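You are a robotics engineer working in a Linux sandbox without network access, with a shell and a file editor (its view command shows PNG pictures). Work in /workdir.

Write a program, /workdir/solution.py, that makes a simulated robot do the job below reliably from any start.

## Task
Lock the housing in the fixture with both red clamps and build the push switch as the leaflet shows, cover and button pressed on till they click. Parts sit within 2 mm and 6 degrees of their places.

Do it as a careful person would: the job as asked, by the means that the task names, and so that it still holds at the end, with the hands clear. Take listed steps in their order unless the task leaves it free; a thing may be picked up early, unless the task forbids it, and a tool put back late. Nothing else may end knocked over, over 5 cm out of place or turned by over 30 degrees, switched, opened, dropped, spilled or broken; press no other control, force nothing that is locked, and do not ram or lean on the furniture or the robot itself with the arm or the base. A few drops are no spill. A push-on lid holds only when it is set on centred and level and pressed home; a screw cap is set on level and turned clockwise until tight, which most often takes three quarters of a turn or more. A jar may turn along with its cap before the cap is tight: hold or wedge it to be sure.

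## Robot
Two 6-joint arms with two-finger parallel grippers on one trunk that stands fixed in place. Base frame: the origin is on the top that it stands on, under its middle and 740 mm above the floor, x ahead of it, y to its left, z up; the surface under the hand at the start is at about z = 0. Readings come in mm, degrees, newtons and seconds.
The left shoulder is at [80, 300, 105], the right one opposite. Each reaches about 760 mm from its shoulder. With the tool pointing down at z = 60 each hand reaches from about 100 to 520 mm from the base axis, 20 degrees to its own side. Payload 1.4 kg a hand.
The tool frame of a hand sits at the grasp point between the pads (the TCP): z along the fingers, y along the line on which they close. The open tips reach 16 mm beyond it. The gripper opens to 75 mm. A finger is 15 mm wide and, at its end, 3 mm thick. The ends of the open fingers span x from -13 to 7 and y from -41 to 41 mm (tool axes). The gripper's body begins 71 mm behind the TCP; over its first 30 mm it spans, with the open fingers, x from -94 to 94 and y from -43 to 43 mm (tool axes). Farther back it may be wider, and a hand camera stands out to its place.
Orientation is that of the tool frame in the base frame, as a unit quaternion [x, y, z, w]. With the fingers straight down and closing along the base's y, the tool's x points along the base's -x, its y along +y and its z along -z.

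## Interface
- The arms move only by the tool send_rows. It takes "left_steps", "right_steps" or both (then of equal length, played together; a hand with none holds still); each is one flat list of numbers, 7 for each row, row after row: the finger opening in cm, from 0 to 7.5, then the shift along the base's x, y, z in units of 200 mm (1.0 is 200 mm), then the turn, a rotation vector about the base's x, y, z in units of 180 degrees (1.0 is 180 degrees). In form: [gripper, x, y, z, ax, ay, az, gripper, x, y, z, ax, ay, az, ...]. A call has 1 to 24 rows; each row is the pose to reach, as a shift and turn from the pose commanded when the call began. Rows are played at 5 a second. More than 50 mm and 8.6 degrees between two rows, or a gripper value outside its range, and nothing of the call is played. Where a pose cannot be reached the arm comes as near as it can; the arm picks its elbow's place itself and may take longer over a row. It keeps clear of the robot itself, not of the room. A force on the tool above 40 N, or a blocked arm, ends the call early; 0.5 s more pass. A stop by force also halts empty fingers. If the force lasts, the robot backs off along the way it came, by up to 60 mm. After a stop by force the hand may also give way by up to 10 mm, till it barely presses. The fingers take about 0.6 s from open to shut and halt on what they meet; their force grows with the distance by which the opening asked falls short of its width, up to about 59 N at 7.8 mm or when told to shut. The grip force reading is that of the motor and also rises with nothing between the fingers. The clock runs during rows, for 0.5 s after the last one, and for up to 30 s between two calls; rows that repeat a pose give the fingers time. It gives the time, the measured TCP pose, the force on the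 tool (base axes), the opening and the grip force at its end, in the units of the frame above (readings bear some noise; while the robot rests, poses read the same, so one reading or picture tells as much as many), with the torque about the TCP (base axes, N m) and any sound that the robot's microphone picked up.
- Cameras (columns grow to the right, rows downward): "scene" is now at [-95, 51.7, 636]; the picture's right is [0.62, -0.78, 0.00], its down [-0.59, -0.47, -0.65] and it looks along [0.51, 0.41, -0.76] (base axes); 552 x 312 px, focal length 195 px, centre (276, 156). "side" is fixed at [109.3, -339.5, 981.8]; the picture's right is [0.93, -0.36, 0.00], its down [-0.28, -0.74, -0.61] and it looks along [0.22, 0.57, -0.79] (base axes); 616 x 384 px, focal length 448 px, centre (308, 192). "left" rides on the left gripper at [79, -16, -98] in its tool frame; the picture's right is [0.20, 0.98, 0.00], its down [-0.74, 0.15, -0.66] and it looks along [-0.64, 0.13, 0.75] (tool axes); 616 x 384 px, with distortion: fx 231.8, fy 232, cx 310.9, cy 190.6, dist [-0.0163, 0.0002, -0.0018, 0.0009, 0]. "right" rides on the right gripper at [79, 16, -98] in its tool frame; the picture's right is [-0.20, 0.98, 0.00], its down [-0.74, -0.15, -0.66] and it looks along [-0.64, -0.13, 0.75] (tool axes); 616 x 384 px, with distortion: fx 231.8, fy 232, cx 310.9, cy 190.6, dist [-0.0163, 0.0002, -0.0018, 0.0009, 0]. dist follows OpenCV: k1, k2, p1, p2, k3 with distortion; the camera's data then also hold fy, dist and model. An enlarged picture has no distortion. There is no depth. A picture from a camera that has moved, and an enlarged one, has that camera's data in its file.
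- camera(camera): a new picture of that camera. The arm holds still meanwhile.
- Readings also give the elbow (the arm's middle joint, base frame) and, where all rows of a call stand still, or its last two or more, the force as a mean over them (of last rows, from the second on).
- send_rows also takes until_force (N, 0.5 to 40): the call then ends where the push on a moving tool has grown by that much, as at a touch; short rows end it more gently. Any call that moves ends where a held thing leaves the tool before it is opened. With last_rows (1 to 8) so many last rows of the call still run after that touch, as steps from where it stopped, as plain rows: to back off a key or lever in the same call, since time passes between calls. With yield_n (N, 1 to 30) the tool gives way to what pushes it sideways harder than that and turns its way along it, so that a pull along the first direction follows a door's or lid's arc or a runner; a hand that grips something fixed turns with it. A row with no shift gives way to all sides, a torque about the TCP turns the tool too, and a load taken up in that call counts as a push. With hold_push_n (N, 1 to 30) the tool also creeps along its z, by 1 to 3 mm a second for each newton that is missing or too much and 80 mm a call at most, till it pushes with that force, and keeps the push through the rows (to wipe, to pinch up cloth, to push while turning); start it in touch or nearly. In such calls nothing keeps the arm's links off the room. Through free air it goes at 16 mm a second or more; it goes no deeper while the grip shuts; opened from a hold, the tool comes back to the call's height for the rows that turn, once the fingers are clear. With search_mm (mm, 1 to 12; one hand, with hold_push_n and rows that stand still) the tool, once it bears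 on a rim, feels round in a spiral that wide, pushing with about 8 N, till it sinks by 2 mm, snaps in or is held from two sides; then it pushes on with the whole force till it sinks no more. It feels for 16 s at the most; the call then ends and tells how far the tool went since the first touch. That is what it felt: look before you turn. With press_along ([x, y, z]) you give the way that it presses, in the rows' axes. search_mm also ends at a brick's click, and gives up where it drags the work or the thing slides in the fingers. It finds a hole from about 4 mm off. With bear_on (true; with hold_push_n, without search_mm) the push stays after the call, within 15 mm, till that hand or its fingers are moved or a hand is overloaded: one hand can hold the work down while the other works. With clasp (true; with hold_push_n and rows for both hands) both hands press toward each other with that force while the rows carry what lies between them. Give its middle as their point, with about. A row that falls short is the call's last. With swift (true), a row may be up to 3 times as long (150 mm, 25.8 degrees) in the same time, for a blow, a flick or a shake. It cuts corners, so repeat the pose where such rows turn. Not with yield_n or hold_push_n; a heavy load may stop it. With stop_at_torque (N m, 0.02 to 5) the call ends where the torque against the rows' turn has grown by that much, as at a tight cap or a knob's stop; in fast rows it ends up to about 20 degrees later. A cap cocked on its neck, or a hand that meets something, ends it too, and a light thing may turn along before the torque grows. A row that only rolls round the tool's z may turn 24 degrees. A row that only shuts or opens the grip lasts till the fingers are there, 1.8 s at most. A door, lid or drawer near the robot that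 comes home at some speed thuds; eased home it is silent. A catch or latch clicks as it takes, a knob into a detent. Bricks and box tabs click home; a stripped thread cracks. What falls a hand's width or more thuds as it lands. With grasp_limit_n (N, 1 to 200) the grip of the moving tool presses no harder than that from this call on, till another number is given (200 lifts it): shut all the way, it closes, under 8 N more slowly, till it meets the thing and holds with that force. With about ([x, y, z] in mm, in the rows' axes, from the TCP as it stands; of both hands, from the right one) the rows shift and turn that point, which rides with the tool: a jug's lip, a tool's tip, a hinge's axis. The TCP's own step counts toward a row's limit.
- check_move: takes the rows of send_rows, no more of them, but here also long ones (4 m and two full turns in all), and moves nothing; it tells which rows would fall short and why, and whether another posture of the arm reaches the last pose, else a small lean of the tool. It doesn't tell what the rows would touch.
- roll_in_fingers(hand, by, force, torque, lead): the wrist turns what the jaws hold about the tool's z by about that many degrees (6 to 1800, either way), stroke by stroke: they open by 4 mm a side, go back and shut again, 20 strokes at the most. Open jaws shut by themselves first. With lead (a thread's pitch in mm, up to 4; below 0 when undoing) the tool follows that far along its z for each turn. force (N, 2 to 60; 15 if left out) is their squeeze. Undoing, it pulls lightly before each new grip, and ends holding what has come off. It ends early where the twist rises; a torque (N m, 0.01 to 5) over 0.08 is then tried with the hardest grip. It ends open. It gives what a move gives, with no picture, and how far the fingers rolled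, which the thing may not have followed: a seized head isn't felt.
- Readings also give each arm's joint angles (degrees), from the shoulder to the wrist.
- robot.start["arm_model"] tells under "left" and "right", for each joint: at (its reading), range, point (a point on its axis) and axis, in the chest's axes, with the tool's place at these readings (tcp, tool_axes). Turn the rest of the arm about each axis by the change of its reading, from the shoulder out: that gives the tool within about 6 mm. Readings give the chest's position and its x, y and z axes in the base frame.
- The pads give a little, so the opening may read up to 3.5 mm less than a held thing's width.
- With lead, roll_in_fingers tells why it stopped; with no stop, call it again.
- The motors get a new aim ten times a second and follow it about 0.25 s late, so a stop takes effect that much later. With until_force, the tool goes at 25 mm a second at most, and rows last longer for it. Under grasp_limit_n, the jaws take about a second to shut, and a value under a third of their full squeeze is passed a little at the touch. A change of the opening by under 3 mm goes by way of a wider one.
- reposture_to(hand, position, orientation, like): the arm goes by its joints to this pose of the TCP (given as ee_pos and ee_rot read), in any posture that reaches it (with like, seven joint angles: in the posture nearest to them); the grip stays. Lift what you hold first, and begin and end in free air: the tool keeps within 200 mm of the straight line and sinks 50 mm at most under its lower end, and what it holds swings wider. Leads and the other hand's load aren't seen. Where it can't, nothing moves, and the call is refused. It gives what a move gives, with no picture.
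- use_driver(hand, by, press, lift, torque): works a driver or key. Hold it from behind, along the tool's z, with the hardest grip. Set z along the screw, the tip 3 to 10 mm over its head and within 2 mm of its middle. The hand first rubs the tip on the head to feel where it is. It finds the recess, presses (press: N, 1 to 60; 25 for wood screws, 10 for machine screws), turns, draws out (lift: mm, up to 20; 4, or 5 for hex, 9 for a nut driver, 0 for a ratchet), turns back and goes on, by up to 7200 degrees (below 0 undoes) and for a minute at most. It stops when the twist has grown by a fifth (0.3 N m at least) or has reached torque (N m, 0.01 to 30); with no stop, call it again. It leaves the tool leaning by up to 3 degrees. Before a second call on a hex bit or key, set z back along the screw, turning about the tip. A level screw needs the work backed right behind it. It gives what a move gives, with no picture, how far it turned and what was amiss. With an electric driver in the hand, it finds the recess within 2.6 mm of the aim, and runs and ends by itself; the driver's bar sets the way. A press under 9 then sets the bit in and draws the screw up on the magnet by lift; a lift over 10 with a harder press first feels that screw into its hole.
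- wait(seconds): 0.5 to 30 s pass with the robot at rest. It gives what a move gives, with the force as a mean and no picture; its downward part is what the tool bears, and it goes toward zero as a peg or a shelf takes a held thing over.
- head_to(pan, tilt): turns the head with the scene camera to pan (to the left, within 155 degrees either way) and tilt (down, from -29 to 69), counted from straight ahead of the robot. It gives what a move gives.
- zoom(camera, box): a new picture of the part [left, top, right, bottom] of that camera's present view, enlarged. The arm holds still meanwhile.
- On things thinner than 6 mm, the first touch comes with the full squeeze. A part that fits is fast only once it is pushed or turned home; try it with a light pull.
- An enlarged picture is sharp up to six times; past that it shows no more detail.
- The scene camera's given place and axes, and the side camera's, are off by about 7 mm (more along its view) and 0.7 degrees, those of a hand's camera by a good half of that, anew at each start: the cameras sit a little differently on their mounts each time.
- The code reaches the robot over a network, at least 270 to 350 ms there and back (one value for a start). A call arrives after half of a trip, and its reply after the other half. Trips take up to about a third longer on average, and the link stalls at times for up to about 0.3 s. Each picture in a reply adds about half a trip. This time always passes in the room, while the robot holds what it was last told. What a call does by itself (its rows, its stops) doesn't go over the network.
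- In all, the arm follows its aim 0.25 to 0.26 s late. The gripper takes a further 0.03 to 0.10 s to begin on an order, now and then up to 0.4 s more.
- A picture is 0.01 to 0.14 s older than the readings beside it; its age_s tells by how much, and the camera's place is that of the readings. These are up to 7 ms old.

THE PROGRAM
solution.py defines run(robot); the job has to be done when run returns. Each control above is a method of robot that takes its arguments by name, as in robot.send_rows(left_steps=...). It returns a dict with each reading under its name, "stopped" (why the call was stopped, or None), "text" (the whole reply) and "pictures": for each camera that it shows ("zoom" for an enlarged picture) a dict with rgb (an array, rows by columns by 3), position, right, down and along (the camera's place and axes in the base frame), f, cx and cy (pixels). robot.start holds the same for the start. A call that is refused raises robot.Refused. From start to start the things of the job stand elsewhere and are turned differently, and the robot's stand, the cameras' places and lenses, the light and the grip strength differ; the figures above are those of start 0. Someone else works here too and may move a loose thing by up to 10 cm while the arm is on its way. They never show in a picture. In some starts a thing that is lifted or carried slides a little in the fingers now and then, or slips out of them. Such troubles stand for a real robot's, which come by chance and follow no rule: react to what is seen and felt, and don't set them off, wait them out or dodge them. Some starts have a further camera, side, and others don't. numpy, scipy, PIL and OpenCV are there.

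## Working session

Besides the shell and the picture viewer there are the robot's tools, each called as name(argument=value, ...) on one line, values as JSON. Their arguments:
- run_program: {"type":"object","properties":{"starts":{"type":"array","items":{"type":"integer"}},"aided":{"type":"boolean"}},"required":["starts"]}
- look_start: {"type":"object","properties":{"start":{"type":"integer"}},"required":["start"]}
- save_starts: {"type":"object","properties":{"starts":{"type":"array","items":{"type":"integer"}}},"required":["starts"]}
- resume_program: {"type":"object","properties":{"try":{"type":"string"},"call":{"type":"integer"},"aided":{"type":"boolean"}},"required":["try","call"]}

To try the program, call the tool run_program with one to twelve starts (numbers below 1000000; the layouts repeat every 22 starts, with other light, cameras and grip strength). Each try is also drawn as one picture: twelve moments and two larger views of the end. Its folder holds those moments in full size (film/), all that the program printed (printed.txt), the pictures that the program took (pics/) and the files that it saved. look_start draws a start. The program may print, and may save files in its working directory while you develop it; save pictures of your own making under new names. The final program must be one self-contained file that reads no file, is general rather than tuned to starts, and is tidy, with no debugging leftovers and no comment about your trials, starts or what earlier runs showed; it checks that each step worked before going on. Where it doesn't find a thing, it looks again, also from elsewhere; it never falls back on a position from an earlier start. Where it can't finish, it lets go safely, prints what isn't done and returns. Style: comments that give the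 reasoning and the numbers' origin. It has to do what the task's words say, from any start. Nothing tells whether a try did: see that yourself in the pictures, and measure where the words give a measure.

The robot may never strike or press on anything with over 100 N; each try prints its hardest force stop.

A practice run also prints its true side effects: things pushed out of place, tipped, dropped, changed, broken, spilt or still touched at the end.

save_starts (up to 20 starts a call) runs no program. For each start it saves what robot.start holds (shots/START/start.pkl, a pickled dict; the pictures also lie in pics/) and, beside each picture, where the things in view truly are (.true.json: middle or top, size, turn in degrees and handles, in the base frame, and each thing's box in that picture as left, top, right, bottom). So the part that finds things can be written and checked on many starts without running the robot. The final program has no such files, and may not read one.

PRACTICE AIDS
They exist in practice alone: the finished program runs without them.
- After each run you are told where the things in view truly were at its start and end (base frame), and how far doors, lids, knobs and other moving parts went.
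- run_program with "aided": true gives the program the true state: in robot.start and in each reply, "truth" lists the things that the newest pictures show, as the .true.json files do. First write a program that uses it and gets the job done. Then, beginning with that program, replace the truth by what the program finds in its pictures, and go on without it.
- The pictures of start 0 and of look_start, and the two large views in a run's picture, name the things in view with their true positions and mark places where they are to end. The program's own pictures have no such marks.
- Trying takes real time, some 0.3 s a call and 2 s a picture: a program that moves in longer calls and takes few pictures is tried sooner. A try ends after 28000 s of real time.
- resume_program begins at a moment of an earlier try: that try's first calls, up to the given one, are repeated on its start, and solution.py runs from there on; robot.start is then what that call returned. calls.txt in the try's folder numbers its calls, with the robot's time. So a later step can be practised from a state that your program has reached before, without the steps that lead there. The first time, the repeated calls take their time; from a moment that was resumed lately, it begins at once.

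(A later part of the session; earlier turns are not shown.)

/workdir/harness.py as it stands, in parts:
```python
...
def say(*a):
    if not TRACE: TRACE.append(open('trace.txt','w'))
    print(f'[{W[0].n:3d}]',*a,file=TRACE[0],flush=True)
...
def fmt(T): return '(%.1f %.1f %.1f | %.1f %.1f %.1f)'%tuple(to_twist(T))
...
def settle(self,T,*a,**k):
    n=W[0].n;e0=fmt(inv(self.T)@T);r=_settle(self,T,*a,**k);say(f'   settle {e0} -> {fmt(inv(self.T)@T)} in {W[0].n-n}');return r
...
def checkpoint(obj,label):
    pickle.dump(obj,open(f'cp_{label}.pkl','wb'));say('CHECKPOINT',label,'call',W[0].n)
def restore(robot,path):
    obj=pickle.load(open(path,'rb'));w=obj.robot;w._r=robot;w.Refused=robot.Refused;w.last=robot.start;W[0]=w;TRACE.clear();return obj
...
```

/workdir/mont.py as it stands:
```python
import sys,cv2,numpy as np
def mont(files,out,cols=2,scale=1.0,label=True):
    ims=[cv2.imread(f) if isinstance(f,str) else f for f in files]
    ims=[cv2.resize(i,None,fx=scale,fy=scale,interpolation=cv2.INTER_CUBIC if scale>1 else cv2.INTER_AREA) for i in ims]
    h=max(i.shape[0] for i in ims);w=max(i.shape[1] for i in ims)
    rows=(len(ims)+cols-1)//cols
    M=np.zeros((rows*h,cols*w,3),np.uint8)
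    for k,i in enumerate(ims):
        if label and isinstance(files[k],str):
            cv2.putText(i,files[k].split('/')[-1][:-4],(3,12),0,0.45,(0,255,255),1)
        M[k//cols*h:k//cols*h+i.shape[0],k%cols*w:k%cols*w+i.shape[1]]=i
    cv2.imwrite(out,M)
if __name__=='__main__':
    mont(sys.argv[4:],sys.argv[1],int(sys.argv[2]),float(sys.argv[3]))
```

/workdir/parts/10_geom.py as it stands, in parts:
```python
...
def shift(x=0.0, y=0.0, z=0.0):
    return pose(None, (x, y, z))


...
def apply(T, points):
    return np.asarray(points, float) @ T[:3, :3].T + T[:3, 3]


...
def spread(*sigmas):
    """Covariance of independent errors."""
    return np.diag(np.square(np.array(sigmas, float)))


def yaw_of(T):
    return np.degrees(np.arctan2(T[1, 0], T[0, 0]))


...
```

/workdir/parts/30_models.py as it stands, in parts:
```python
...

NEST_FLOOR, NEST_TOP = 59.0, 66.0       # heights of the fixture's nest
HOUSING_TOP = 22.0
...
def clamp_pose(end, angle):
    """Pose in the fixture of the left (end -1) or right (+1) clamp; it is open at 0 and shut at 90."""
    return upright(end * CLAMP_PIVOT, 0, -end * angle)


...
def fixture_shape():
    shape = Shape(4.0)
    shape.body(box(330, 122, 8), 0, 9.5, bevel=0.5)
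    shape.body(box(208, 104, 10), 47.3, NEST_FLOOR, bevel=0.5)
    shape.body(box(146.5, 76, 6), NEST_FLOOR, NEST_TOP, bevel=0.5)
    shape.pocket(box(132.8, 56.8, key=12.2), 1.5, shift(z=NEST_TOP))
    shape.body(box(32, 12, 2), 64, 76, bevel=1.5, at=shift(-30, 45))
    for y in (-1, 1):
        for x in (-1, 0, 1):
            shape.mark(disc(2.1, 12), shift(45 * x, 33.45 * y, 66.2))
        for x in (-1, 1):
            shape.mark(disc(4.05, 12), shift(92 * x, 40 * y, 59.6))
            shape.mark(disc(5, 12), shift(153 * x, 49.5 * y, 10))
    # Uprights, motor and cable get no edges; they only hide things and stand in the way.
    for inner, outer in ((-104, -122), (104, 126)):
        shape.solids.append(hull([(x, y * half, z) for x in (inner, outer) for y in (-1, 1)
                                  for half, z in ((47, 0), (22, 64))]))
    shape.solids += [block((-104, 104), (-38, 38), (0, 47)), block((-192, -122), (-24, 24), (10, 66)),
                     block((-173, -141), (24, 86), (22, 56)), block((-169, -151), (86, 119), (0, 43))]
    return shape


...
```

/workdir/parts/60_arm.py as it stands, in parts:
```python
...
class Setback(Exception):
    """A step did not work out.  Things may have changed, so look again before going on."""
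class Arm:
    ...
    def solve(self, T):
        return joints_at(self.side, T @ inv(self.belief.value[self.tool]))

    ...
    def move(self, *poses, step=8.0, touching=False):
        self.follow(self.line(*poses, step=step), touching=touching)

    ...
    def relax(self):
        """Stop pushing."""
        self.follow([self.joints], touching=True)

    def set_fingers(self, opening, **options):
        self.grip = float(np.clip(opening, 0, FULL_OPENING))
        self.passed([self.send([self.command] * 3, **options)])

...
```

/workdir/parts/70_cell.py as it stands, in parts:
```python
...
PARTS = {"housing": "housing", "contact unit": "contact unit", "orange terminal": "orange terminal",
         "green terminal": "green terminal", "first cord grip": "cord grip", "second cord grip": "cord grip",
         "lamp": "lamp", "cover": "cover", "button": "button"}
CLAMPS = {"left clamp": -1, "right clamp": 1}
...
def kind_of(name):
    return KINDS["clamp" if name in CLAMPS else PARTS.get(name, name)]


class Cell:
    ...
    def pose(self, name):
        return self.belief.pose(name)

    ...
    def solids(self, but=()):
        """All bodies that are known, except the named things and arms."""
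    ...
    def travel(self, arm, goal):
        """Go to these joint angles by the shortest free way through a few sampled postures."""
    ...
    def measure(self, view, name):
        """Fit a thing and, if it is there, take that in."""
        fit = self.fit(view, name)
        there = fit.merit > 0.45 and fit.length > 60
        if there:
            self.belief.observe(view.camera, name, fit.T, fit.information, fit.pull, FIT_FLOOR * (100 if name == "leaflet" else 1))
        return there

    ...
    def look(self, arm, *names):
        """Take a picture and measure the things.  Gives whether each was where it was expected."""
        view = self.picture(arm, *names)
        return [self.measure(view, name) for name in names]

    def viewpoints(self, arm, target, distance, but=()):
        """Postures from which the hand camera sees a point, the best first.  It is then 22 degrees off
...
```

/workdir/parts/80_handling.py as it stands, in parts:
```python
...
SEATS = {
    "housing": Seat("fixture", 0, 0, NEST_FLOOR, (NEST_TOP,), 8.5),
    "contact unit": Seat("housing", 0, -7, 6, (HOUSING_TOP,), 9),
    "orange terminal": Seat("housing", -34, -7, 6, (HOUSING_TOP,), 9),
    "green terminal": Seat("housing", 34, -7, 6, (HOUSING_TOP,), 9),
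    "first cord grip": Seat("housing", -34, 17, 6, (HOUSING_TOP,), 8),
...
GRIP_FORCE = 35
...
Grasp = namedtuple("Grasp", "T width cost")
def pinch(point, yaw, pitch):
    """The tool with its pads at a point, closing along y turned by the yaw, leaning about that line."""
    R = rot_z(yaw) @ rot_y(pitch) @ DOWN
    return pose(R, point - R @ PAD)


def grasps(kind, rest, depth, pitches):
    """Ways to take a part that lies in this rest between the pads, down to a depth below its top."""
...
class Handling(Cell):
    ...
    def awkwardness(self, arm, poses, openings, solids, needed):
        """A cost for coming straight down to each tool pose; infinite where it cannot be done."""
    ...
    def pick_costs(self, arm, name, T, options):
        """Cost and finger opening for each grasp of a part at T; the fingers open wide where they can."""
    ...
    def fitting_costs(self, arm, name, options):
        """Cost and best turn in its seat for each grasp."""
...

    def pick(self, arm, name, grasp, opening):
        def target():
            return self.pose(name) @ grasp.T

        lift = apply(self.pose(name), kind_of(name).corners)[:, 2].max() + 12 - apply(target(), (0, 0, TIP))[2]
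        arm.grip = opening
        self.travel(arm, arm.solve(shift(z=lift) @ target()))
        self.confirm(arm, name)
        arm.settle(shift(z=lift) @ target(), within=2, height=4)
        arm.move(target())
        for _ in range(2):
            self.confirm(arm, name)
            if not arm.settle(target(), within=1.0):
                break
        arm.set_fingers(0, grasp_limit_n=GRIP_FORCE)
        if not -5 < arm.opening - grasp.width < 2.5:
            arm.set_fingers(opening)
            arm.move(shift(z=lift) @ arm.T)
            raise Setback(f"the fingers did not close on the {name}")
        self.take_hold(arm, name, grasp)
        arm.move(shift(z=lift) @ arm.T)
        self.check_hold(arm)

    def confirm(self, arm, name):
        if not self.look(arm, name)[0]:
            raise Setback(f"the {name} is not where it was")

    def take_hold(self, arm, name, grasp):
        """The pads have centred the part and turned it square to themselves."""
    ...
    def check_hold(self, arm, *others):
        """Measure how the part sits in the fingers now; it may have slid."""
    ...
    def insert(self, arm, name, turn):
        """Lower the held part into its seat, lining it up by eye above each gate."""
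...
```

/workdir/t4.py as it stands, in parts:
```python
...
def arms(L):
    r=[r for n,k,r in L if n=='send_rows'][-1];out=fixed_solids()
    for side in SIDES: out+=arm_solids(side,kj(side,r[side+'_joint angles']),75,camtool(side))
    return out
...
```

```bash
cd /workdir && cat runs/019_start9/trace.txt; ls runs/019_start9/fits/*.jpg
```

```text
[  2]    travel right [  0. -44.  37. -30.   0.   0.] err [-0.3 -1.2  0.   0.1 -0.1  0.2] 2.8s
[  5] calib True
[  6]    travel left [-28.   1.   9. -15.  -0.  -3.] err [ 0.5 -0.8  0.1 -0.1 -0.1 -0.6] 2.8s
[  7]    fit fixture sup 0.66 mer 0.64 L2571 f232 off (-1.4 -11.3 2.2 | -4.7 -1.1 1.4) sig 30.1 5.5 1.0s
[  7]    fit left clamp sup 0.55 mer 0.55 L468 f232 off (-0.3 0.0 -0.2 | 0.1 0.1 -0.2) sig 0.9 2.0 0.2s
[  7]    fit right clamp sup 0.41 mer 0.41 L332 f232 off (0.1 0.1 0.1 | -0.0 0.0 0.0) sig 0.8 2.0 0.3s
[  7] [np.True_, np.True_, np.False_] (282.0 171.5 0.0 | -0.0 0.0 -89.6) [-1.6  -1.28  0.79 -3.15  2.82  0.19 -0.05  0.11 -0.02 -0.  ]
[  8]    travel left [-11.  -4.  13. -14.  -1.  -4.] err [ 0.2  0.1 -0.8  0.6 -0.1  0. ] 3.1s
[  9]    fit fixture sup 0.70 mer 0.70 L4077 f287 off (1.0 0.3 -0.4 | -0.1 0.3 0.0) sig 3.6 0.7 0.8s
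[  9]    fit left clamp sup 0.61 mer 0.61 L482 f287 off (0.2 0.0 -0.3 | 0.0 -0.1 0.1) sig 0.6 0.5 0.1s
[  9]    fit right clamp sup 0.54 mer 0.54 L533 f287 off (-0.1 -0.1 -0.4 | 0.0 -0.0 0.1) sig 0.7 2.0 0.3s
[  9] [np.True_, np.True_, np.True_] (284.2 170.4 0.0 | -0.0 0.0 -89.9) [-1.56 -1.04  0.61 -3.29  2.76 -0.1  -0.03  0.08 -0.04  0.  ]
[ 10]    travel left [-48.   9.  -1. -14.   1. -53.] err [ 0.  -0.4  0.7 -0.8 -0.1  0.2] 3.6s
[ 11]    fit fixture sup 0.67 mer 0.66 L1167 f232 off (-0.2 -2.6 1.6 | -0.2 -0.7 -0.0) sig 5.4 1.1 0.6s
[ 11]    fit left clamp sup 0.00 mer 0.00 L0 f232 off (0.0 0.0 0.0 | 0.0 0.0 0.0) sig 0.8 0.5 0.1s
[ 11]    fit right clamp sup 0.47 mer 0.47 L319 f232 off (0.2 0.0 -0.2 | 0.0 -0.0 0.1) sig 0.7 0.7 0.1s
[ 11] [np.True_, np.False_, np.True_] (285.0 170.9 0.0 | -0.0 0.0 -90.4) [-1.6  -1.03  0.45 -3.43  2.98 -0.53  0.05  0.07  0.01 -0.02]
[ 12]    travel left [-37.   0.   9. -15.   0. -53.] err [ 0.1 -0.9  1.2 -0.7 -0.  -0.4] 2.7s
[ 13]    fit fixture sup 0.75 mer 0.75 L2457 f326 off (-1.1 -0.3 0.1 | -0.4 0.2 0.1) sig 2.8 0.7 1.5s
[ 13]    fit left clamp sup 0.00 mer 0.00 L0 f326 off (0.0 0.0 0.0 | 0.0 0.0 0.0) sig 0.6 0.4 0.1s
[ 13]    fit right clamp sup 0.55 mer 0.55 L164 f326 off (0.0 -0.0 -0.1 | 0.0 0.0 -0.0) sig 0.6 0.6 0.1s
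[ 13] [np.True_, np.False_, np.True_] (284.9 170.9 0.0 | -0.0 0.0 -90.4) [-1.62 -1.33  0.54 -3.54  2.94 -0.59  0.08  0.08  0.01 -0.02]
[ 13] CHECKPOINT looked call 13
[ 14]    travel left [ 76.  -4.  29. -30.   1. -78.] err [ 0.3 -0.8 -0.2 -0.3  0.8  0.1] 5.0s
[ 15]    fit housing sup 0.63 mer 0.58 L3619 f442 off (-9.9 -15.0 3.2 | -1.2 -0.9 -0.5) sig 9.1 2.4 0.8s
[ 15] [np.True_] (83.0 553.6 0.1 | 0.0 -0.0 141.4)
[ 15] grasp 3 (0.0 0.0 22.9 | 0.0 180.0 0.0) 72.0 0
[ 16]    travel left [ 92.   5.  26. -31.   0.  49.] err [ 0.1  0.2  0.2 -0.3  0.1 -0.4] 3.8s
[ 17]    fit housing sup 0.65 mer 0.60 L3404 f392 off (0.7 -1.5 2.7 | 0.5 -2.2 0.6) sig 4.5 1.2 0.7s
[ 18]    settle (2.3 -3.4 -2.8 | 0.3 -1.8 -0.8) -> (2.0 -0.5 0.5 | -0.1 0.1 0.3) in 1
[ 20]    fit housing sup 0.58 mer 0.57 L3685 f372 off (0.3 0.3 0.3 | 0.1 -0.3 -0.1) sig 1.9 0.6 1.1s
[ 21]    settle (-1.7 -0.3 -0.1 | -0.1 0.0 0.4) -> (-1.2 0.2 -0.2 | -0.2 0.1 0.3) in 1
[ 22]    fit housing sup 0.57 mer 0.57 L3884 f392 off (0.1 0.1 -0.0 | 0.1 0.0 -0.0) sig 0.5 0.3 0.2s
[ 23]    settle (-1.9 -0.4 -0.5 | -0.1 0.0 0.4) -> (0.4 0.6 -1.0 | -0.2 0.5 0.3) in 1
[ 26]    fit housing sup 0.61 mer 0.60 L3421 f368 off (0.9 0.5 0.3 | 0.3 -0.1 -0.2) sig 1.6 2.7 0.8s
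[ 26] held 55.4 (-0.5 -0.3 21.5 | -0.4 179.6 -0.4)
[ 26] CHECKPOINT picked call 26
[ 28]    travel left [-36.   2.  16. -18.  -1. -53.] err [ 0.7 -0.4  0.5 -0.3 -0.4 -0.2] 9.4s
[ 29]    fit fixture sup 0.62 mer 0.62 L1514 f338 off (-1.0 -0.9 -2.0 | 0.3 -0.0 -0.1) sig 4.0 1.0 0.7s
[ 29]    fit housing sup 0.57 mer 0.56 L3101 f338 off (0.0 -0.3 0.1 | -0.3 -0.2 -0.2) sig 0.8 1.6 0.6s
[ 31]    settle (-0.7 -1.4 21.4 | -1.2 0.8 0.4) -> (-0.2 -0.1 0.6 | 0.2 0.0 0.1) in 2
[ 32]    fit fixture sup 0.58 mer 0.58 L1885 f322 off (-0.1 -1.0 -0.2 | -0.4 0.1 0.1) sig 1.7 0.5 0.8s
[ 32]    fit housing sup 0.53 mer 0.52 L2882 f322 off (0.3 -0.1 -0.0 | -0.1 -0.5 -0.2) sig 0.8 1.6 0.6s
[ 32]    settle (-0.1 -0.4 0.7 | 0.5 0.6 -0.1) -> (-0.1 -0.4 0.7 | 0.5 0.6 -0.1) in 0
[ 32] entry (0.5 1.2 4.7 | 1.4 -1.3 -0.1)
[ 33] down (0.5 -0.2 61.3 | 0.2 0.0 -0.1) [4.1, -2.3, 15.0]
[ 34]    fit fixture sup 0.63 mer 0.62 L2164 f310 off (0.5 0.1 -0.3 | -0.2 0.1 0.0) sig 1.1 0.4 1.1s
[ 34]    fit housing sup 0.60 mer 0.60 L2595 f310 off (0.0 -0.1 0.3 | -0.0 -0.3 -0.1) sig 0.8 1.6 0.6s
[ 34] seen (0.2 -0.1 61.8 | 0.3 -0.3 -0.2)
[ 38]    fit fixture sup 0.59 mer 0.59 L2667 f339 off (-0.2 -0.8 0.0 | -0.2 0.2 -0.1) sig 1.9 0.5 1.1s
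[ 38]    fit housing sup 0.57 mer 0.56 L2715 f339 off (0.1 0.4 0.4 | -0.4 -1.0 -0.3) sig 2.1 1.2 1.3s
[ 38] [np.True_, np.True_] (0.1 0.2 59.4 | -0.3 -1.0 -0.3)
[ 38] CHECKPOINT housing call 38
runs/019_start9/fits/007.jpg
runs/019_start9/fits/009.jpg
runs/019_start9/fits/011.jpg
runs/019_start9/fits/013.jpg
runs/019_start9/fits/015.jpg
runs/019_start9/fits/017.jpg
runs/019_start9/fits/020.jpg
runs/019_start9/fits/022.jpg
runs/019_start9/fits/026.jpg
runs/019_start9/fits/029.jpg
runs/019_start9/fits/032.jpg
runs/019_start9/fits/034.jpg
runs/019_start9/fits/038.jpg
```

```bash
cd /workdir && rm -f v/a.png; python3 mont.py v/a.png 2 0.6 runs/019_start9/fits/022.jpg runs/019_start9/fits/032.jpg runs/019_start9/fits/034.jpg runs/019_start9/fits/038.jpg
```

```text
(no output)
```

View /workdir/v/a.png

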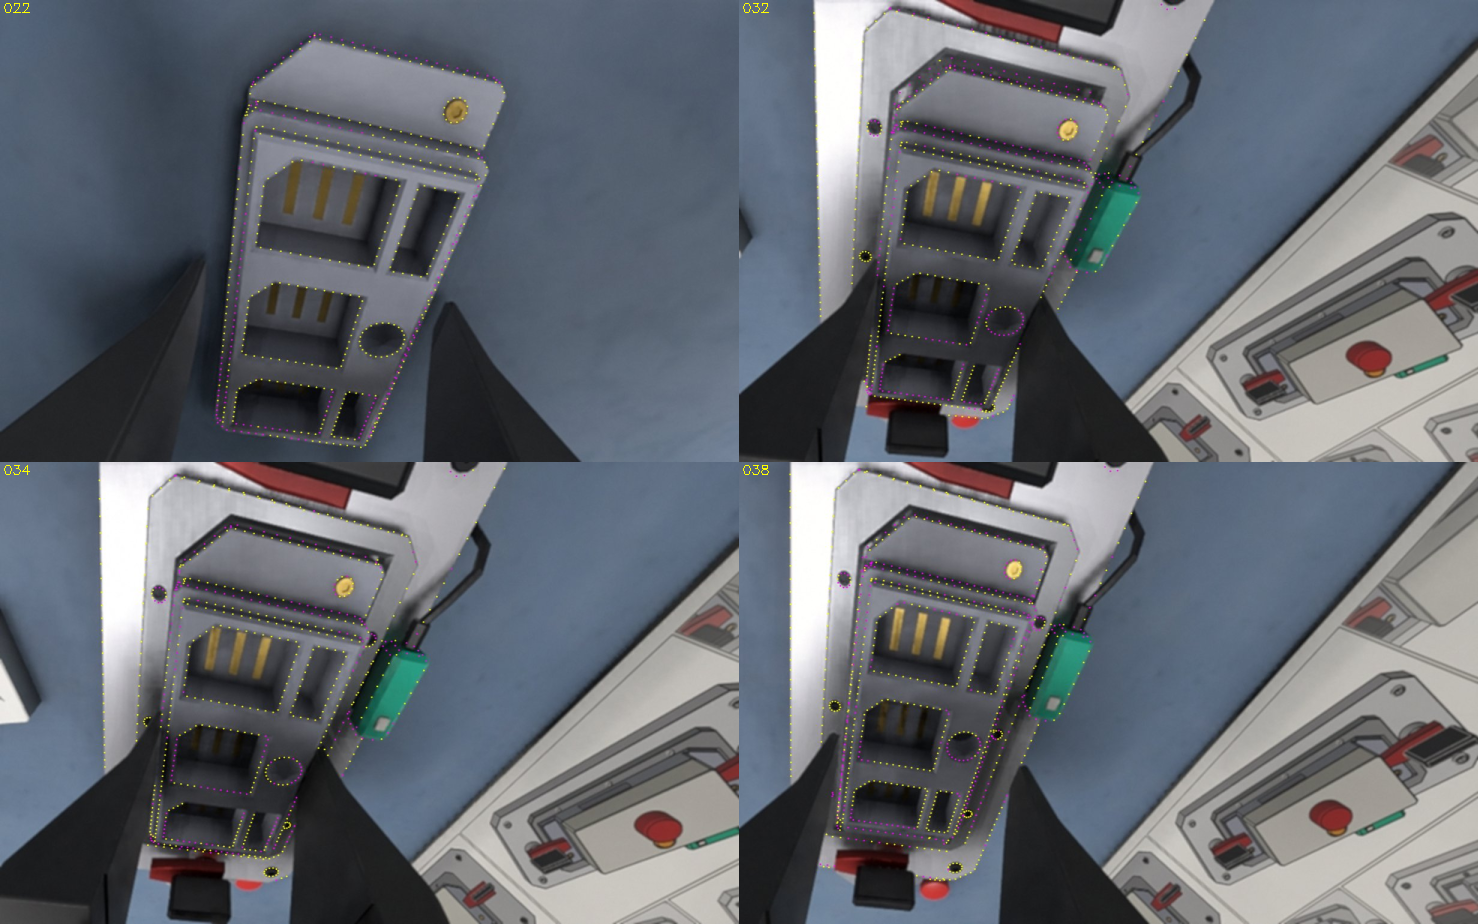

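```bash
cd /workdir && python3 - <<'EOF'
import re
p='parts/30_models.py';s=open(p).read()
s=s.replace("NEST_FLOOR, NEST_TOP = 59.0, 66.0 ","NEST_FLOOR, NEST_TOP = 62.0, 66.0 ")
s=s.replace("47.3, NEST_FLOOR, bevel","47.3, 59, bevel").replace("box(146.5, 76, 6), NEST_FLOOR,","box(146.5, 76, 6), 59,")
open(p,'w').write(s)
p='parts/80_handling.py';s=open(p).read()
old=s[s.index("    def pick(self"):s.index("    def confirm(")]
new='''    def close_on(self, arm, name, grasp, opening):
        """Come down over a thing, lining up by eye, and grip it.  Gives how far the hand came down."""
        def target():
            return self.pose(name) @ grasp.T

        lift = apply(self.pose(name), kind_of(name).corners)[:, 2].max() + 12 - apply(target(), (0, 0, TIP))[2]
        arm.grip = opening
        self.travel(arm, arm.solve(shift(z=lift) @ target()))
        self.confirm(arm, name)
        arm.settle(shift(z=lift) @ target(), within=2, height=4)
        arm.move(target())
        for _ in range(2):
            self.confirm(arm, name)
            if not arm.settle(target(), within=1.0):
                break
        arm.set_fingers(0, grasp_limit_n=GRIP_FORCE)
        if not -5 < arm.opening - grasp.width < 2.5:
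            arm.set_fingers(opening)
            arm.move(shift(z=lift) @ arm.T)
            raise Setback(f"the fingers did not close on the {name}")
        return lift

    def pick(self, arm, name, grasp, opening):
        lift = self.close_on(arm, name, grasp, opening)
        self.take_hold(arm, name, grasp)
        arm.move(shift(z=lift) @ arm.T)
        self.check_hold(arm)

    def clamp_angle(self, name):
        return -CLAMPS[name] * yaw_of(self.belief.value[name])

    def turn_clamp(self, arm, name):
        """Take a clamp by its wing and turn it toward shut, as far as one hold allows."""
        def clamp_at(angle):
            return self.pose("fixture") @ clamp_pose(CLAMPS[name], angle)

        angles = np.linspace(self.clamp_angle(name), 94, 13)
        options = [Grasp(pinch((0, 0, 88), yaw, pitch), 7.8, (pitch / 20) ** 2) for yaw in (90, 270) for pitch in range(-30, 31, 10)]
        costs = self.awkwardness(arm, [clamp_at(a) @ g.T for g in options for a in angles], np.full(len(options) * len(angles), 22),
                                 self.solids((arm.side, name)), 2.5).reshape(len(options), -1)
        strokes = np.isfinite(costs).cumprod(1).sum(1)
        if strokes.max() < 2:
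            raise Setback(f"the {name} is out of reach")
        best = min(np.flatnonzero(strokes == strokes.max()), key=lambda k: costs[k, :strokes[k]].max() + options[k].cost)
        lift = self.close_on(arm, name, options[best], 22)
        hold = inv(clamp_at(self.clamp_angle(name))) @ arm.T
        arm.move(*[clamp_at(a) @ hold for a in angles[1:strokes[best]]], touching=True)
        say("turned", fmt(inv(self.pose("fixture")) @ arm.T @ inv(hold)), self.robot.last[arm.side + "_wrist_force"], self.robot.last[arm.side + "_torque"], arm.opening)
        arm.relax()
        arm.set_fingers(22)
        self.belief.put(name, clamp_pose(CLAMPS[name], min(90, angles[strokes[best] - 1])), spread(0.3, 0.3, 0.3, 0.1, 0.1, 4), "fixture")
        arm.move(shift(z=lift) @ arm.T)
        self.look(arm, "fixture", name)

'''
s=s.replace(old,new)
open(p,'w').write(s)
p='parts/70_cell.py';s=open(p).read()
s=s.replace("fit.merit > 0.45","fit.merit > 0.35")
open(p,'w').write(s)
EOF
cat >> harness.py <<'EOF'
def fetch(cell,arm,name):
    B=cell.belief
    V=cell.viewpoints(arm,cell.pose(name)[:3,3],190,but=(name,));cell.travel(arm,V[0]);say(name,cell.look(arm,name),fmt(cell.pose(name)))
    G=grasps(kind_of(name),np.eye(4),SEATS[name].depth,(-30,-20,-10,0,10,20,30))
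    p,op=cell.pick_costs(arm,name,cell.pose(name),G);f,turn=cell.fitting_costs(arm,name,G);k=np.argmin(p+f)
    say('grasp',k,fmt(G[k].T),op[k],turn[k],(p+f)[k])
    if not np.isfinite((p+f)[k]): return None
    cell.pick(arm,name,G[k],op[k]);say('held',arm.opening,fmt(inv(B.value[name])))
    return turn[k]
EOF
cat > solution.py <<'EOF'
import sys;sys.path.insert(0,'/workdir')
from harness import *
def run(robot):
    cell=restore(robot,'/workdir/runs/019_start9/cp_housing.pkl');B=cell.belief;arm=cell.arms['left']
    B.put('housing',shift(z=62),spread(.3,.3,.3,.2,.2,.3),'fixture')
    try:
        for name in CLAMPS:
            for i in range(3):
                if cell.clamp_angle(name)<86: cell.turn_clamp(arm,name);say(name,cell.clamp_angle(name),arm.sounds)
        checkpoint(cell,'clamped')
        for name in list(PARTS)[1:7]:
            turn=fetch(cell,arm,name)
            if turn is None: continue
            cell.insert(arm,name,turn);say(cell.look(arm,'housing',name),fmt(B.value[name]),arm.sounds)
            checkpoint(cell,name.split()[0])
    except Setback as e: say('SETBACK',e)
EOF
tail -3 runs/019_start9/calls.txt
```

```text
36 79.4 s send_rows
37 81.6 s send_rows
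38 82.2 s zoom
```

resume_program(try="019_start9", call=38)

```text
start 9: the program ran to its end; ended at 495 s after 212 calls; force stops 0; side effects: none; picture: runs/020_start9/film.png
truly, at the start (base frame, mm): long switch housing middle [74.0, 551.0, 11.0], turned 141.0 degrees; orange mains terminal middle [368.0, 383.0, 13.0], turned 142.0 degrees; green load terminal middle [147.0, -117.0, 13.0], turned 165.0 degrees; contact unit middle [264.0, 479.0, 20.0], turned 109.0 degrees; cord grip middle [97.0, 58.0, 12.0], turned -127.0 degrees; cord grip middle [347.0, -119.0, 12.0], turned -46.0 degrees; pilot lamp middle [345.0, 621.0, 16.0], turned -104.0 degrees; switch cover middle [117.0, 137.0, 10.0], turned 15.0 degrees; button cap middle [325.0, -7.0, 8.0], turned 44.0 degrees; left swing clamp middle [271.0, 253.0, 83.0], turned to 0.0 degrees (shut 90.0, open 0.0); leaflet middle [560.0, 121.0, 133.0], turned -96.0 degrees; right swing clamp middle [271.0, 87.0, 83.0], turned to 0.0 degrees (shut 90.0, open 0.0)
truly, at the end (base frame, mm): long switch housing middle [275.0, 170.0, 73.0], turned -90.0 degrees; orange mains terminal middle [268.0, 204.0, 82.0], turned -90.0 degrees; green load terminal middle [268.0, 136.0, 82.0], turned -90.0 degrees; contact unit middle [268.0, 170.0, 89.0], turned -90.0 degrees; cord grip middle [292.0, 204.0, 81.0], turned -90.0 degrees; cord grip middle [347.0, -119.0, 12.0], turned -46.0 degrees; pilot lamp middle [292.0, 170.0, 85.0], turned -155.0 degrees; switch cover middle [117.0, 137.0, 10.0], turned 15.0 degrees; button cap middle [325.0, -7.0, 8.0], turned 44.0 degrees; left swing clamp middle [275.0, 249.0, 83.0], turned to 90.0 degrees (shut 90.0, open 0.0); right swing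 clamp middle [275.0, 91.0, 83.0], turned to 90.0 degrees (shut 90.0, open 0.0); leaflet middle [560.0, 121.0, 133.0], turned -96.0 degrees
truly, parts that move: left swing clamp turns from 90 (shut) to 0 (open) degrees: 0 at the start, 0 to 90 on the way, 90 at the end; right swing clamp turns from 90 (shut) to 0 (open) degrees: 0 at the start, 0 to 90 on the way, 90 at the end
```

```bash
cd /workdir && cut -c1-170 runs/020_start9/trace.txt | grep -v "travel" | head -150
```

```text
[ 40]    fit left clamp sup 0.58 mer 0.58 L1452 f834 off (-0.0 -0.9 -0.3 | -0.3 0.3 0.3) sig 3.9 1.0 0.6s
[ 41]    settle (1.6 1.2 -0.4 | -0.3 0.4 -0.5) -> (-0.1 0.1 0.1 | -0.3 0.3 -0.3) in 1
[ 43]    fit left clamp sup 0.57 mer 0.57 L1590 f843 off (-0.8 -0.2 0.1 | 0.0 0.0 -0.1) sig 1.8 0.5 0.8s
[ 44]    settle (1.0 1.7 -0.2 | -0.1 0.1 0.1) -> (0.1 0.1 -0.8 | 0.5 -0.0 0.1) in 1
[ 45]    fit left clamp sup 0.54 mer 0.53 L1682 f889 off (-0.2 -0.5 0.3 | -0.0 0.1 0.0) sig 0.8 0.3 0.1s
[ 45]    settle (0.7 0.2 -0.9 | 0.5 0.0 0.1) -> (0.7 0.2 -0.9 | 0.5 0.0 0.1) in 0
[ 47]   TEXT send_rows None heard: click
[ 48] turned (-82.8 0.1 -0.5 | 0.4 -0.1 90.5) [6.1, 3.7, 2.6] [-0.23, 0.28, -0.77] 7.8
[ 52]    fit fixture sup 0.76 mer 0.76 L1504 f302 off (1.2 -0.0 0.3 | -0.0 -0.2 -0.1) sig 4.2 1.0 0.5s
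[ 52]    fit left clamp sup 0.69 mer 0.69 L490 f302 off (-0.1 0.0 -0.1 | 0.0 0.2 -0.6) sig 0.7 4.0 0.2s
[ 52] left clamp 89.43087413091547 ['heard: click']
[ 54]    fit right clamp sup 0.54 mer 0.54 L1406 f834 off (-0.7 0.4 -1.6 | -0.2 0.1 -0.1) sig 3.8 1.0 0.7s
[ 55]    settle (-1.2 2.6 2.2 | -0.1 -0.0 0.3) -> (-0.3 0.8 1.3 | 0.4 0.5 0.3) in 1
[ 57]    fit right clamp sup 0.60 mer 0.59 L1588 f847 off (0.3 -1.0 0.8 | -0.2 -0.4 0.0) sig 1.9 0.5 0.8s
[ 58]    settle (-0.6 1.6 -0.3 | 0.4 0.4 -0.1) -> (0.4 0.1 -1.1 | 0.7 0.5 -0.2) in 1
[ 59]    fit right clamp sup 0.60 mer 0.60 L1685 f883 off (0.1 -0.1 0.1 | -0.0 -0.0 -0.0) sig 0.6 0.3 0.1s
[ 59]    settle (0.5 0.2 -1.3 | 0.7 0.5 -0.2) -> (0.5 0.2 -1.3 | 0.7 0.5 -0.2) in 0
[ 61]   TEXT send_rows None heard: click
[ 62] turned (81.8 -3.4 -0.3 | -1.1 -0.8 -90.4) [6.3, -4.4, 3.7] [0.1, 0.44, 0.65] 7.9
[ 66]    fit fixture sup 0.69 mer 0.69 L1027 f232 off (-0.0 -1.5 -0.1 | -0.7 -0.2 -0.1) sig 4.0 0.9 0.8s
[ 66]    fit right clamp sup 0.66 mer 0.65 L376 f232 off (-0.2 -0.4 -0.3 | 0.3 0.1 -0.0) sig 0.7 4.0 0.3s
[ 66] right clamp 90.01329853105364 ['heard: click', 'heard: click']
[ 66] CHECKPOINT clamped call 66
[ 68]    fit contact unit sup 0.67 mer 0.66 L1436 f768 off (-0.3 -7.8 -1.7 | -0.2 -0.4 0.0) sig 8.5 2.3 0.7s
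[ 68] contact unit [np.True_] (273.7 483.6 -0.0 | 0.0 -0.0 109.2)
[ 68] grasp 2 (-2.0 0.0 32.2 | 0.0 170.0 0.0) 45.0 0 1.534218849007529
[ 70]    fit contact unit sup 0.57 mer 0.57 L1830 f1040 off (0.9 -1.0 -0.5 | -0.5 0.0 0.3) sig 4.2 1.0 0.6s
[ 70]    settle (-1.7 -2.2 -2.3 | 0.7 -0.3 -0.4) -> (-1.7 -2.2 -2.3 | 0.7 -0.3 -0.4) in 0
[ 72]    fit contact unit sup 0.56 mer 0.56 L2080 f1024 off (-0.6 -0.3 0.3 | -0.4 0.1 -0.0) sig 1.8 0.5 0.8s
[ 73]    settle (0.0 -0.7 0.3 | 0.5 0.0 0.2) -> (0.7 0.2 -0.2 | 0.2 0.1 0.3) in 1
[ 74]    fit contact unit sup 0.52 mer 0.51 L2439 f1084 off (0.2 0.2 -0.2 | -0.2 0.0 -0.0) sig 0.6 0.3 0.2s
[ 74]    settle (0.5 0.3 -0.2 | 0.3 0.1 0.3) -> (0.5 0.3 -0.2 | 0.3 0.1 0.3) in 0
[ 77]    fit contact unit sup 0.73 mer 0.72 L1803 f979 off (1.0 0.3 -0.2 | 0.4 -0.9 -0.4) sig 1.7 2.7 0.7s
[ 77] held 28.2 (-1.8 -0.1 31.4 | -0.6 170.7 -0.5)
[ 80]    fit housing sup 0.58 mer 0.55 L2157 f421 off (-0.2 -0.5 -4.0 | -0.1 -1.1 -0.2) sig 3.5 1.0 1.3s
[ 80]    fit contact unit sup 0.61 mer 0.61 L771 f421 off (0.1 0.1 -0.2 | 0.0 0.1 -0.0) sig 0.9 1.6 0.5s
[ 82]    settle (4.3 -0.9 22.0 | -1.1 -1.9 0.4) -> (-0.1 -0.1 -0.3 | 0.2 0.0 0.2) in 2
[ 83]    fit housing sup 0.55 mer 0.54 L2481 f420 off (-0.0 0.7 -0.3 | 0.1 0.4 -0.0) sig 1.9 0.6 1.4s
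[ 83]    fit contact unit sup 0.66 mer 0.65 L771 f420 off (0.3 0.1 -0.2 | -0.1 0.0 0.0) sig 1.0 1.6 0.4s
[ 83]    settle (-0.4 -0.3 0.0 | 0.2 0.4 0.2) -> (-0.4 -0.3 0.0 | 0.2 0.4 0.2) in 0
[ 83] entry (0.1 0.7 4.1 | 1.2 -1.0 0.2)
[ 84] down (0.2 -0.2 6.8 | 0.4 -0.4 0.2) [1.9, -0.8, 14.3]
[ 85]    fit housing sup 0.53 mer 0.52 L2629 f411 off (0.1 -0.3 -0.0 | 0.4 -0.4 -0.1) sig 1.4 0.5 1.5s
[ 85]    fit contact unit sup 0.55 mer 0.55 L553 f411 off (0.2 0.0 0.0 | -0.0 -0.6 -0.0) sig 1.0 1.6 0.4s
[ 85] seen (0.4 0.2 6.9 | 0.1 -0.7 0.3)
[ 89]    fit housing sup 0.55 mer 0.54 L3310 f452 off (0.1 -0.4 -0.7 | 0.0 0.1 -0.0) sig 1.8 0.5 1.5s
[ 89]    fit contact unit sup 0.68 mer 0.67 L635 f452 off (0.3 0.5 0.9 | -0.5 0.0 0.1) sig 2.1 1.2 0.4s
[ 89] [np.True_, np.True_] (0.2 -6.7 6.9 | -0.5 0.0 0.1) ['heard: click', 'heard: click']
[ 89] CHECKPOINT contact call 89
[ 91]    fit orange terminal sup 0.85 mer 0.81 L1083 f789 off (-4.1 -15.5 -1.1 | 0.1 -0.7 0.4) sig 8.4 2.3 0.5s
[ 91] orange terminal [np.True_] (377.4 386.1 -0.0 | 0.0 0.0 142.2)
[ 91] grasp 16 (2.0 -0.0 32.2 | -179.3 0.0 15.7) 45.0 0 3.4901180671483805
[ 93]    fit orange terminal sup 0.77 mer 0.77 L1616 f1168 off (0.7 -0.5 -0.8 | 0.2 -0.2 -0.1) sig 2.7 0.8 0.7s
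[ 93]    settle (0.9 -0.2 -1.3 | 0.0 -0.3 0.2) -> (0.9 -0.2 -1.3 | 0.0 -0.3 0.2) in 0
[ 95]    fit orange terminal sup 0.70 mer 0.69 L1965 f1178 off (0.5 0.2 0.0 | 0.1 -0.1 0.0) sig 1.5 0.5 0.7s
[ 98]    settle (1.5 -0.5 -0.6 | 0.3 0.0 0.0) -> (-0.1 -0.5 -0.4 | 0.5 -0.0 -0.1) in 3
[ 99]    fit orange terminal sup 0.69 mer 0.68 L2030 f1230 off (0.2 -0.3 -0.7 | 0.0 -0.1 -0.0) sig 0.9 0.3 0.1s
[ 99]    settle (-0.0 -0.3 0.0 | 0.6 0.1 -0.1) -> (-0.0 -0.3 0.0 | 0.6 0.1 -0.1) in 0
[102]    fit orange terminal sup 0.66 mer 0.66 L1691 f1128 off (-0.1 0.1 0.1 | 0.4 -0.2 0.1) sig 1.8 2.7 0.5s
[102] held 27.8 (2.3 0.1 32.3 | 178.9 -0.2 -16.1)
[104]    fit housing sup 0.59 mer 0.58 L2150 f444 off (-1.2 -0.6 -3.2 | -0.4 0.8 0.2) sig 3.6 1.0 1.0s
[104]    fit orange terminal sup 0.73 mer 0.73 L667 f444 off (0.1 0.1 0.2 | 0.1 0.1 0.0) sig 0.9 1.6 0.3s
[106]    settle (1.5 -2.0 19.6 | 0.7 -0.7 -0.4) -> (-0.4 -0.4 -0.0 | -0.1 -0.1 0.1) in 2
[107]    fit housing sup 0.52 mer 0.51 L2440 f444 off (0.3 0.6 0.1 | -0.5 -0.0 -0.1) sig 1.6 0.5 1.1s
[107]    fit orange terminal sup 0.73 mer 0.73 L667 f444 off (0.0 0.1 0.1 | 0.1 0.1 0.1) sig 1.0 1.6 0.3s
[112]    settle (-0.6 -0.9 0.1 | -0.6 0.0 0.3) -> (0.9 -0.0 1.7 | -0.6 0.0 0.3) in 5
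[113]    fit housing sup 0.56 mer 0.56 L2328 f444 off (0.4 -0.9 0.0 | -0.3 0.1 -0.0) sig 1.4 0.5 1.0s
[113]    fit orange terminal sup 0.70 mer 0.70 L667 f444 off (0.0 -0.0 -0.0 | 0.0 -0.1 -0.0) sig 1.0 1.6 0.3s
[114]    settle (1.1 1.1 2.1 | -0.9 -0.1 0.3) -> (-0.1 0.3 0.3 | -0.1 -0.2 0.2) in 1
[115]    fit housing sup 0.56 mer 0.55 L2383 f444 off (-0.4 -0.3 -0.1 | -0.2 0.1 0.0) sig 0.7 0.3 0.3s
[115]    fit orange terminal sup 0.72 mer 0.72 L667 f444 off (-0.1 -0.0 -0.1 | 0.0 0.1 -0.1) sig 1.0 1.6 0.4s
[119]    settle (-0.5 0.8 0.4 | -0.2 -0.2 0.2) -> (-0.4 0.3 -0.1 | 0.1 -0.1 0.1) in 4
[120]    fit housing sup 0.54 mer 0.54 L2426 f444 off (-0.0 0.3 -0.2 | -0.1 -0.0 -0.0) sig 1.0 0.3 0.2s
[120]    fit orange terminal sup 0.73 mer 0.73 L666 f444 off (0.0 0.0 0.0 | 0.0 0.0 0.0) sig 1.0 1.6 0.3s
[120] entry (0.9 1.1 3.8 | 1.3 -0.5 0.2)
[121] down (-0.4 -1.2 5.9 | 0.2 -0.0 0.1) [1.7, -1.2, 14.9]
[122]    fit housing sup 0.56 mer 0.55 L2786 f444 off (0.9 -0.1 -0.0 | 0.5 -0.2 0.0) sig 1.4 0.4 1.3s
[122]    fit orange terminal sup 0.68 mer 0.68 L457 f444 off (0.1 -0.1 0.0 | 0.0 -0.1 -0.0) sig 1.0 1.6 0.4s
[122] seen (-0.9 -0.2 5.7 | 0.0 -0.0 0.1)
[126]    fit housing sup 0.55 mer 0.54 L2680 f530 off (0.1 -0.4 -0.4 | 0.2 0.4 -0.2) sig 1.9 0.5 1.1s
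[126]    fit orange terminal sup 0.81 mer 0.81 L579 f530 off (-0.0 -0.1 0.6 | -0.2 -0.4 0.2) sig 2.1 1.2 0.3s
[126] [np.True_, np.True_] (-34.0 -7.0 6.6 | -0.2 -0.4 0.2) ['heard: click', 'heard: click']
[126] CHECKPOINT orange call 126
[128]    fit green terminal sup 0.79 mer 0.74 L1154 f805 off (-11.4 -7.4 2.2 | 1.1 -1.3 0.5) sig 8.7 2.3 0.5s
[128] green terminal [np.True_] (154.6 -113.0 0.0 | 0.1 0.0 164.9)
[128] grasp 9 (-0.0 -2.0 32.2 | -122.0 122.0 10.7) 38.0 0 1.1172655652594554
[130]    fit green terminal sup 0.40 mer 0.38 L1285 f967 off (2.7 -0.6 2.2 | -0.4 -1.0 0.8) sig 4.3 1.0 0.4s
[131]    settle (1.8 -2.4 0.7 | 0.8 -0.2 -0.9) -> (1.6 -2.3 0.9 | 0.7 -0.4 -0.9) in 1
[133]    fit green terminal sup 0.56 mer 0.52 L1891 f1044 off (-0.4 1.1 -2.1 | -0.7 -0.1 -0.8) sig 1.6 0.5 0.6s
[134]    settle (0.6 1.7 1.3 | 0.2 0.7 0.7) -> (0.2 1.5 1.0 | 0.2 0.6 0.7) in 1
[135]    fit green terminal sup 0.58 mer 0.57 L2054 f1135 off (0.1 0.0 -0.2 | -0.1 -0.0 -0.2) sig 0.4 0.3 0.1s
[135]    settle (-0.0 1.2 1.0 | 0.3 0.7 0.9) -> (-0.0 1.2 1.0 | 0.3 0.7 0.9) in 0
[138]    fit green terminal sup 0.54 mer 0.54 L1494 f1015 off (0.1 0.4 0.7 | 1.3 -0.4 -0.7) sig 1.8 2.7 0.5s
[138] held 21.2 (0.2 -2.2 33.2 | -123.3 122.1 10.4)
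[140]    fit housing sup 0.43 mer 0.42 L3694 f657 off (0.5 -0.3 -2.4 | 0.6 0.0 -0.4) sig 3.4 0.9 1.3s
[140]    fit green terminal sup 0.25 mer 0.22 L980 f657 off (0.2 -1.7 -1.0 | -3.1 0.3 0.2) sig 1.0 1.6 0.4s
[140]    fit green terminal sup 0.57 mer 0.57 L861 f657 off (-0.1 1.9 -4.3 | 4.6 0.1 0.7) sig 5.8 10.2 0.7s
[149]    settle (1.5 1.0 13.6 | 0.2 2.2 0.8) -> (-0.6 -0.8 0.8 | -0.1 0.5 -0.0) in 9
[150]    fit housing sup 0.44 mer 0.42 L4229 f724 off (0.0 -1.9 -0.7 | -0.2 -0.4 0.1) sig 1.9 0.6 1.2s
[150]    fit green terminal sup 0.72 mer 0.72 L948 f724 off (0.0 -0.2 0.1 | -0.2 -0.1 -0.2) sig 1.1 1.6 0.3s
[157]    settle (1.2 -0.3 1.3 | 0.2 0.5 -0.3) -> (0.5 -0.2 0.8 | 0.4 -0.2 -0.4) in 7
[158]    fit housing sup 0.44 mer 0.43 L4295 f734 off (0.3 -0.5 -0.2 | -0.1 -0.2 -0.0) sig 1.3 0.4 1.2s
[158]    fit green terminal sup 0.74 mer 0.74 L961 f734 off (0.0 -0.0 0.0 | 0.0 -0.0 -0.1) sig 1.0 1.6 0.3s
[159]    settle (1.0 -0.1 0.9 | 0.5 -0.1 -0.5) -> (1.0 0.3 1.2 | 0.5 -0.2 0.2) in 1
[160]    fit housing sup 0.43 mer 0.43 L4376 f745 off (-0.1 -0.5 -0.1 | -0.0 0.1 0.1) sig 0.7 0.3 0.2s
[160]    fit green terminal sup 0.74 mer 0.74 L975 f745 off (-0.1 0.0 -0.1 | -0.0 0.1 0.0) sig 1.0 1.6 0.3s
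[161]    settle (1.4 0.4 1.0 | 0.5 -0.1 0.1) -> (0.7 0.3 1.3 | 0.5 -0.3 0.1) in 1
[162]    fit housing sup 0.43 mer 0.43 L4380 f750 off (-0.1 0.1 -0.1 | 0.0 0.1 0.0) sig 0.5 0.2 0.2s
[162]    fit green terminal sup 0.74 mer 0.74 L982 f750 off (-0.0 0.0 -0.0 | 0.1 0.1 0.0) sig 1.0 1.6 0.3s
[162] entry (0.3 0.7 5.4 | 0.7 -0.1 0.2)
[163] down (0.6 1.1 5.9 | 0.8 -0.3 -0.4) [4.8, -2.3, 14.2]
[164]    fit housing sup 0.46 mer 0.44 L4171 f670 off (0.9 0.6 -0.5 | -0.3 0.4 0.0) sig 1.5 0.4 1.2s
[164]    fit green terminal sup 0.57 mer 0.57 L532 f670 off (0.0 -0.4 0.1 | -1.1 0.0 -0.2) sig 1.0 1.6 0.3s
[164] seen (-0.1 0.1 6.4 | -0.1 -0.6 -0.6)
[168]    fit housing sup 0.44 mer 0.43 L4318 f744 off (0.2 -0.0 -0.2 | -0.0 0.3 0.1) sig 1.7 0.5 1.3s
[168]    fit green terminal sup 0.78 mer 0.77 L778 f744 off (-0.2 0.2 0.3 | -0.3 -0.1 -0.5) sig 2.1 1.2 0.3s
[168] [np.True_, np.True_] (33.8 -6.8 6.3 | -0.3 -0.0 -0.5) ['heard: click', 'heard: click']
[168] CHECKPOINT green call 168
[170]    fit first cord grip sup 0.76 mer 0.72 L989 f1041 off (-15.7 7.6 2.9 | -0.7 -0.5 -0.2) sig 8.0 2.2 0.5s
[170] first cord grip [np.True_] (103.9 64.0 0.1 | -0.0 0.0 -127.4)
[170] grasp 9 (-0.0 -2.0 31.7 | -122.0 122.0 10.7) 38.0 0 1.037080110372759
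[172]    fit first cord grip sup 0.54 mer 0.52 L1791 f1389 off (1.8 0.8 0.1 | -0.8 -0.7 0.3) sig 3.1 0.8 0.7s
[172]    settle (-1.6 -0.5 1.4 | 0.1 0.5 -0.4) -> (-1.6 -0.5 1.4 | 0.1 0.5 -0.4) in 0
[174]    fit first cord grip sup 0.61 mer 0.60 L1962 f1389 off (0.2 -0.2 -0.2 | -0.4 -0.3 -0.2) sig 1.4 0.5 0.7s
[175]    settle (-0.8 0.2 1.4 | 0.3 0.2 0.0) -> (-1.0 0.2 0.5 | 0.5 0.1 0.0) in 1
[176]    fit first cord grip sup 0.60 mer 0.60 L1981 f1390 off (0.1 -0.1 -0.2 | -0.2 -0.1 -0.1) sig 0.5 0.3 0.1s
[176]    settle (-1.0 0.2 0.3 | 0.5 0.2 0.1) -> (-1.0 0.2 0.3 | 0.5 0.2 0.1) in 0
[179]    fit first cord grip sup 0.62 mer 0.62 L1561 f1389 off (0.2 0.0 0.1 | 0.0 -0.4 -0.2) sig 1.7 2.7 0.5s
[179] held 21.0 (0.1 -2.7 31.7 | -122.3 121.9 11.4)
[181]    fit housing sup 0.54 mer 0.52 L3540 f459 off (0.3 0.1 -2.6 | 0.8 -0.6 -0.3) sig 3.4 0.9 1.4s
[181]    fit first cord grip sup 0.65 mer 0.65 L520 f459 off (0.0 -0.2 0.1 | -0.6 -0.1 0.0) sig 0.9 1.6 0.3s
[183]    settle (7.1 0.4 23.2 | 0.4 -2.7 0.3) -> (0.3 0.3 0.2 | -0.1 0.2 -0.3) in 2
[184]    fit housing sup 0.50 mer 0.50 L3609 f458 off (-0.1 -0.4 -0.5 | 0.0 0.1 0.1) sig 2.0 0.6 1.3s
[184]    fit first cord grip sup 0.62 mer 0.62 L515 f458 off (0.0 0.1 0.0 | 0.4 -0.1 -0.0) sig 1.0 1.6 0.3s
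[185]    settle (0.8 0.6 0.6 | -0.3 0.6 -0.3) -> (-0.2 0.0 0.9 | -0.2 0.4 -0.4) in 1
[186]    fit housing sup 0.49 mer 0.49 L3730 f473 off (-0.4 -0.2 -0.0 | 0.0 0.1 0.0) sig 0.5 0.3 0.2s
[186]    fit first cord grip sup 0.65 mer 0.65 L537 f473 off (0.0 -0.0 -0.0 | 0.0 -0.0 -0.1) sig 1.0 1.6 0.4s
[188]    settle (-0.3 0.2 0.5 | -0.3 0.4 -0.4) -> (-0.8 -0.3 0.1 | -0.2 0.4 -0.4) in 2
[189]    fit housing sup 0.49 mer 0.49 L3767 f477 off (-0.1 0.4 0.2 | 0.0 0.1 0.1) sig 0.5 0.2 0.2s
[189]    fit first cord grip sup 0.62 mer 0.62 L537 f477 off (0.1 0.0 0.1 | 0.3 -0.0 -0.0) sig 1.0 1.6 0.3s
[193]    settle (-1.0 -0.2 0.2 | -0.3 0.7 -0.4) -> (-0.8 -0.4 -0.4 | -0.2 0.9 -0.5) in 4
[194]    fit housing sup 0.49 mer 0.49 L3734 f471 off (0.1 -0.1 -0.1 | 0.0 0.1 0.0) sig 0.9 0.3 0.2s
[194]    fit first cord grip sup 0.61 mer 0.61 L532 f471 off (0.1 -0.1 0.1 | -0.0 -0.1 -0.0) sig 1.0 1.6 0.4s
[194] entry (-0.2 0.3 3.7 | 2.0 -0.6 -0.6)
[195] down (-0.0 -0.4 7.3 | 0.3 -0.1 -0.0) [1.4, -0.6, 13.9]
[196]    fit housing sup 0.45 mer 0.43 L4184 f484 off (-0.4 0.3 -0.5 | -0.4 0.1 0.1) sig 1.2 0.4 1.3s
[196]    fit first cord grip sup 0.61 mer 0.61 L252 f484 off (0.1 0.3 0.0 | 0.9 0.1 -0.1) sig 1.0 1.6 0.3s
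[196] seen (0.4 -0.4 7.8 | 1.4 -0.1 -0.1)
[200]    fit housing sup 0.43 mer 0.41 L4432 f549 off (1.0 -1.3 0.4 | -0.6 -0.4 -0.2) sig 1.8 0.5 1.2s
[200]    fit first cord grip sup 0.70 mer 0.69 L416 f549 off (-0.0 -0.0 1.8 | 0.3 0.3 0.2) sig 2.1 1.2 0.3s
```

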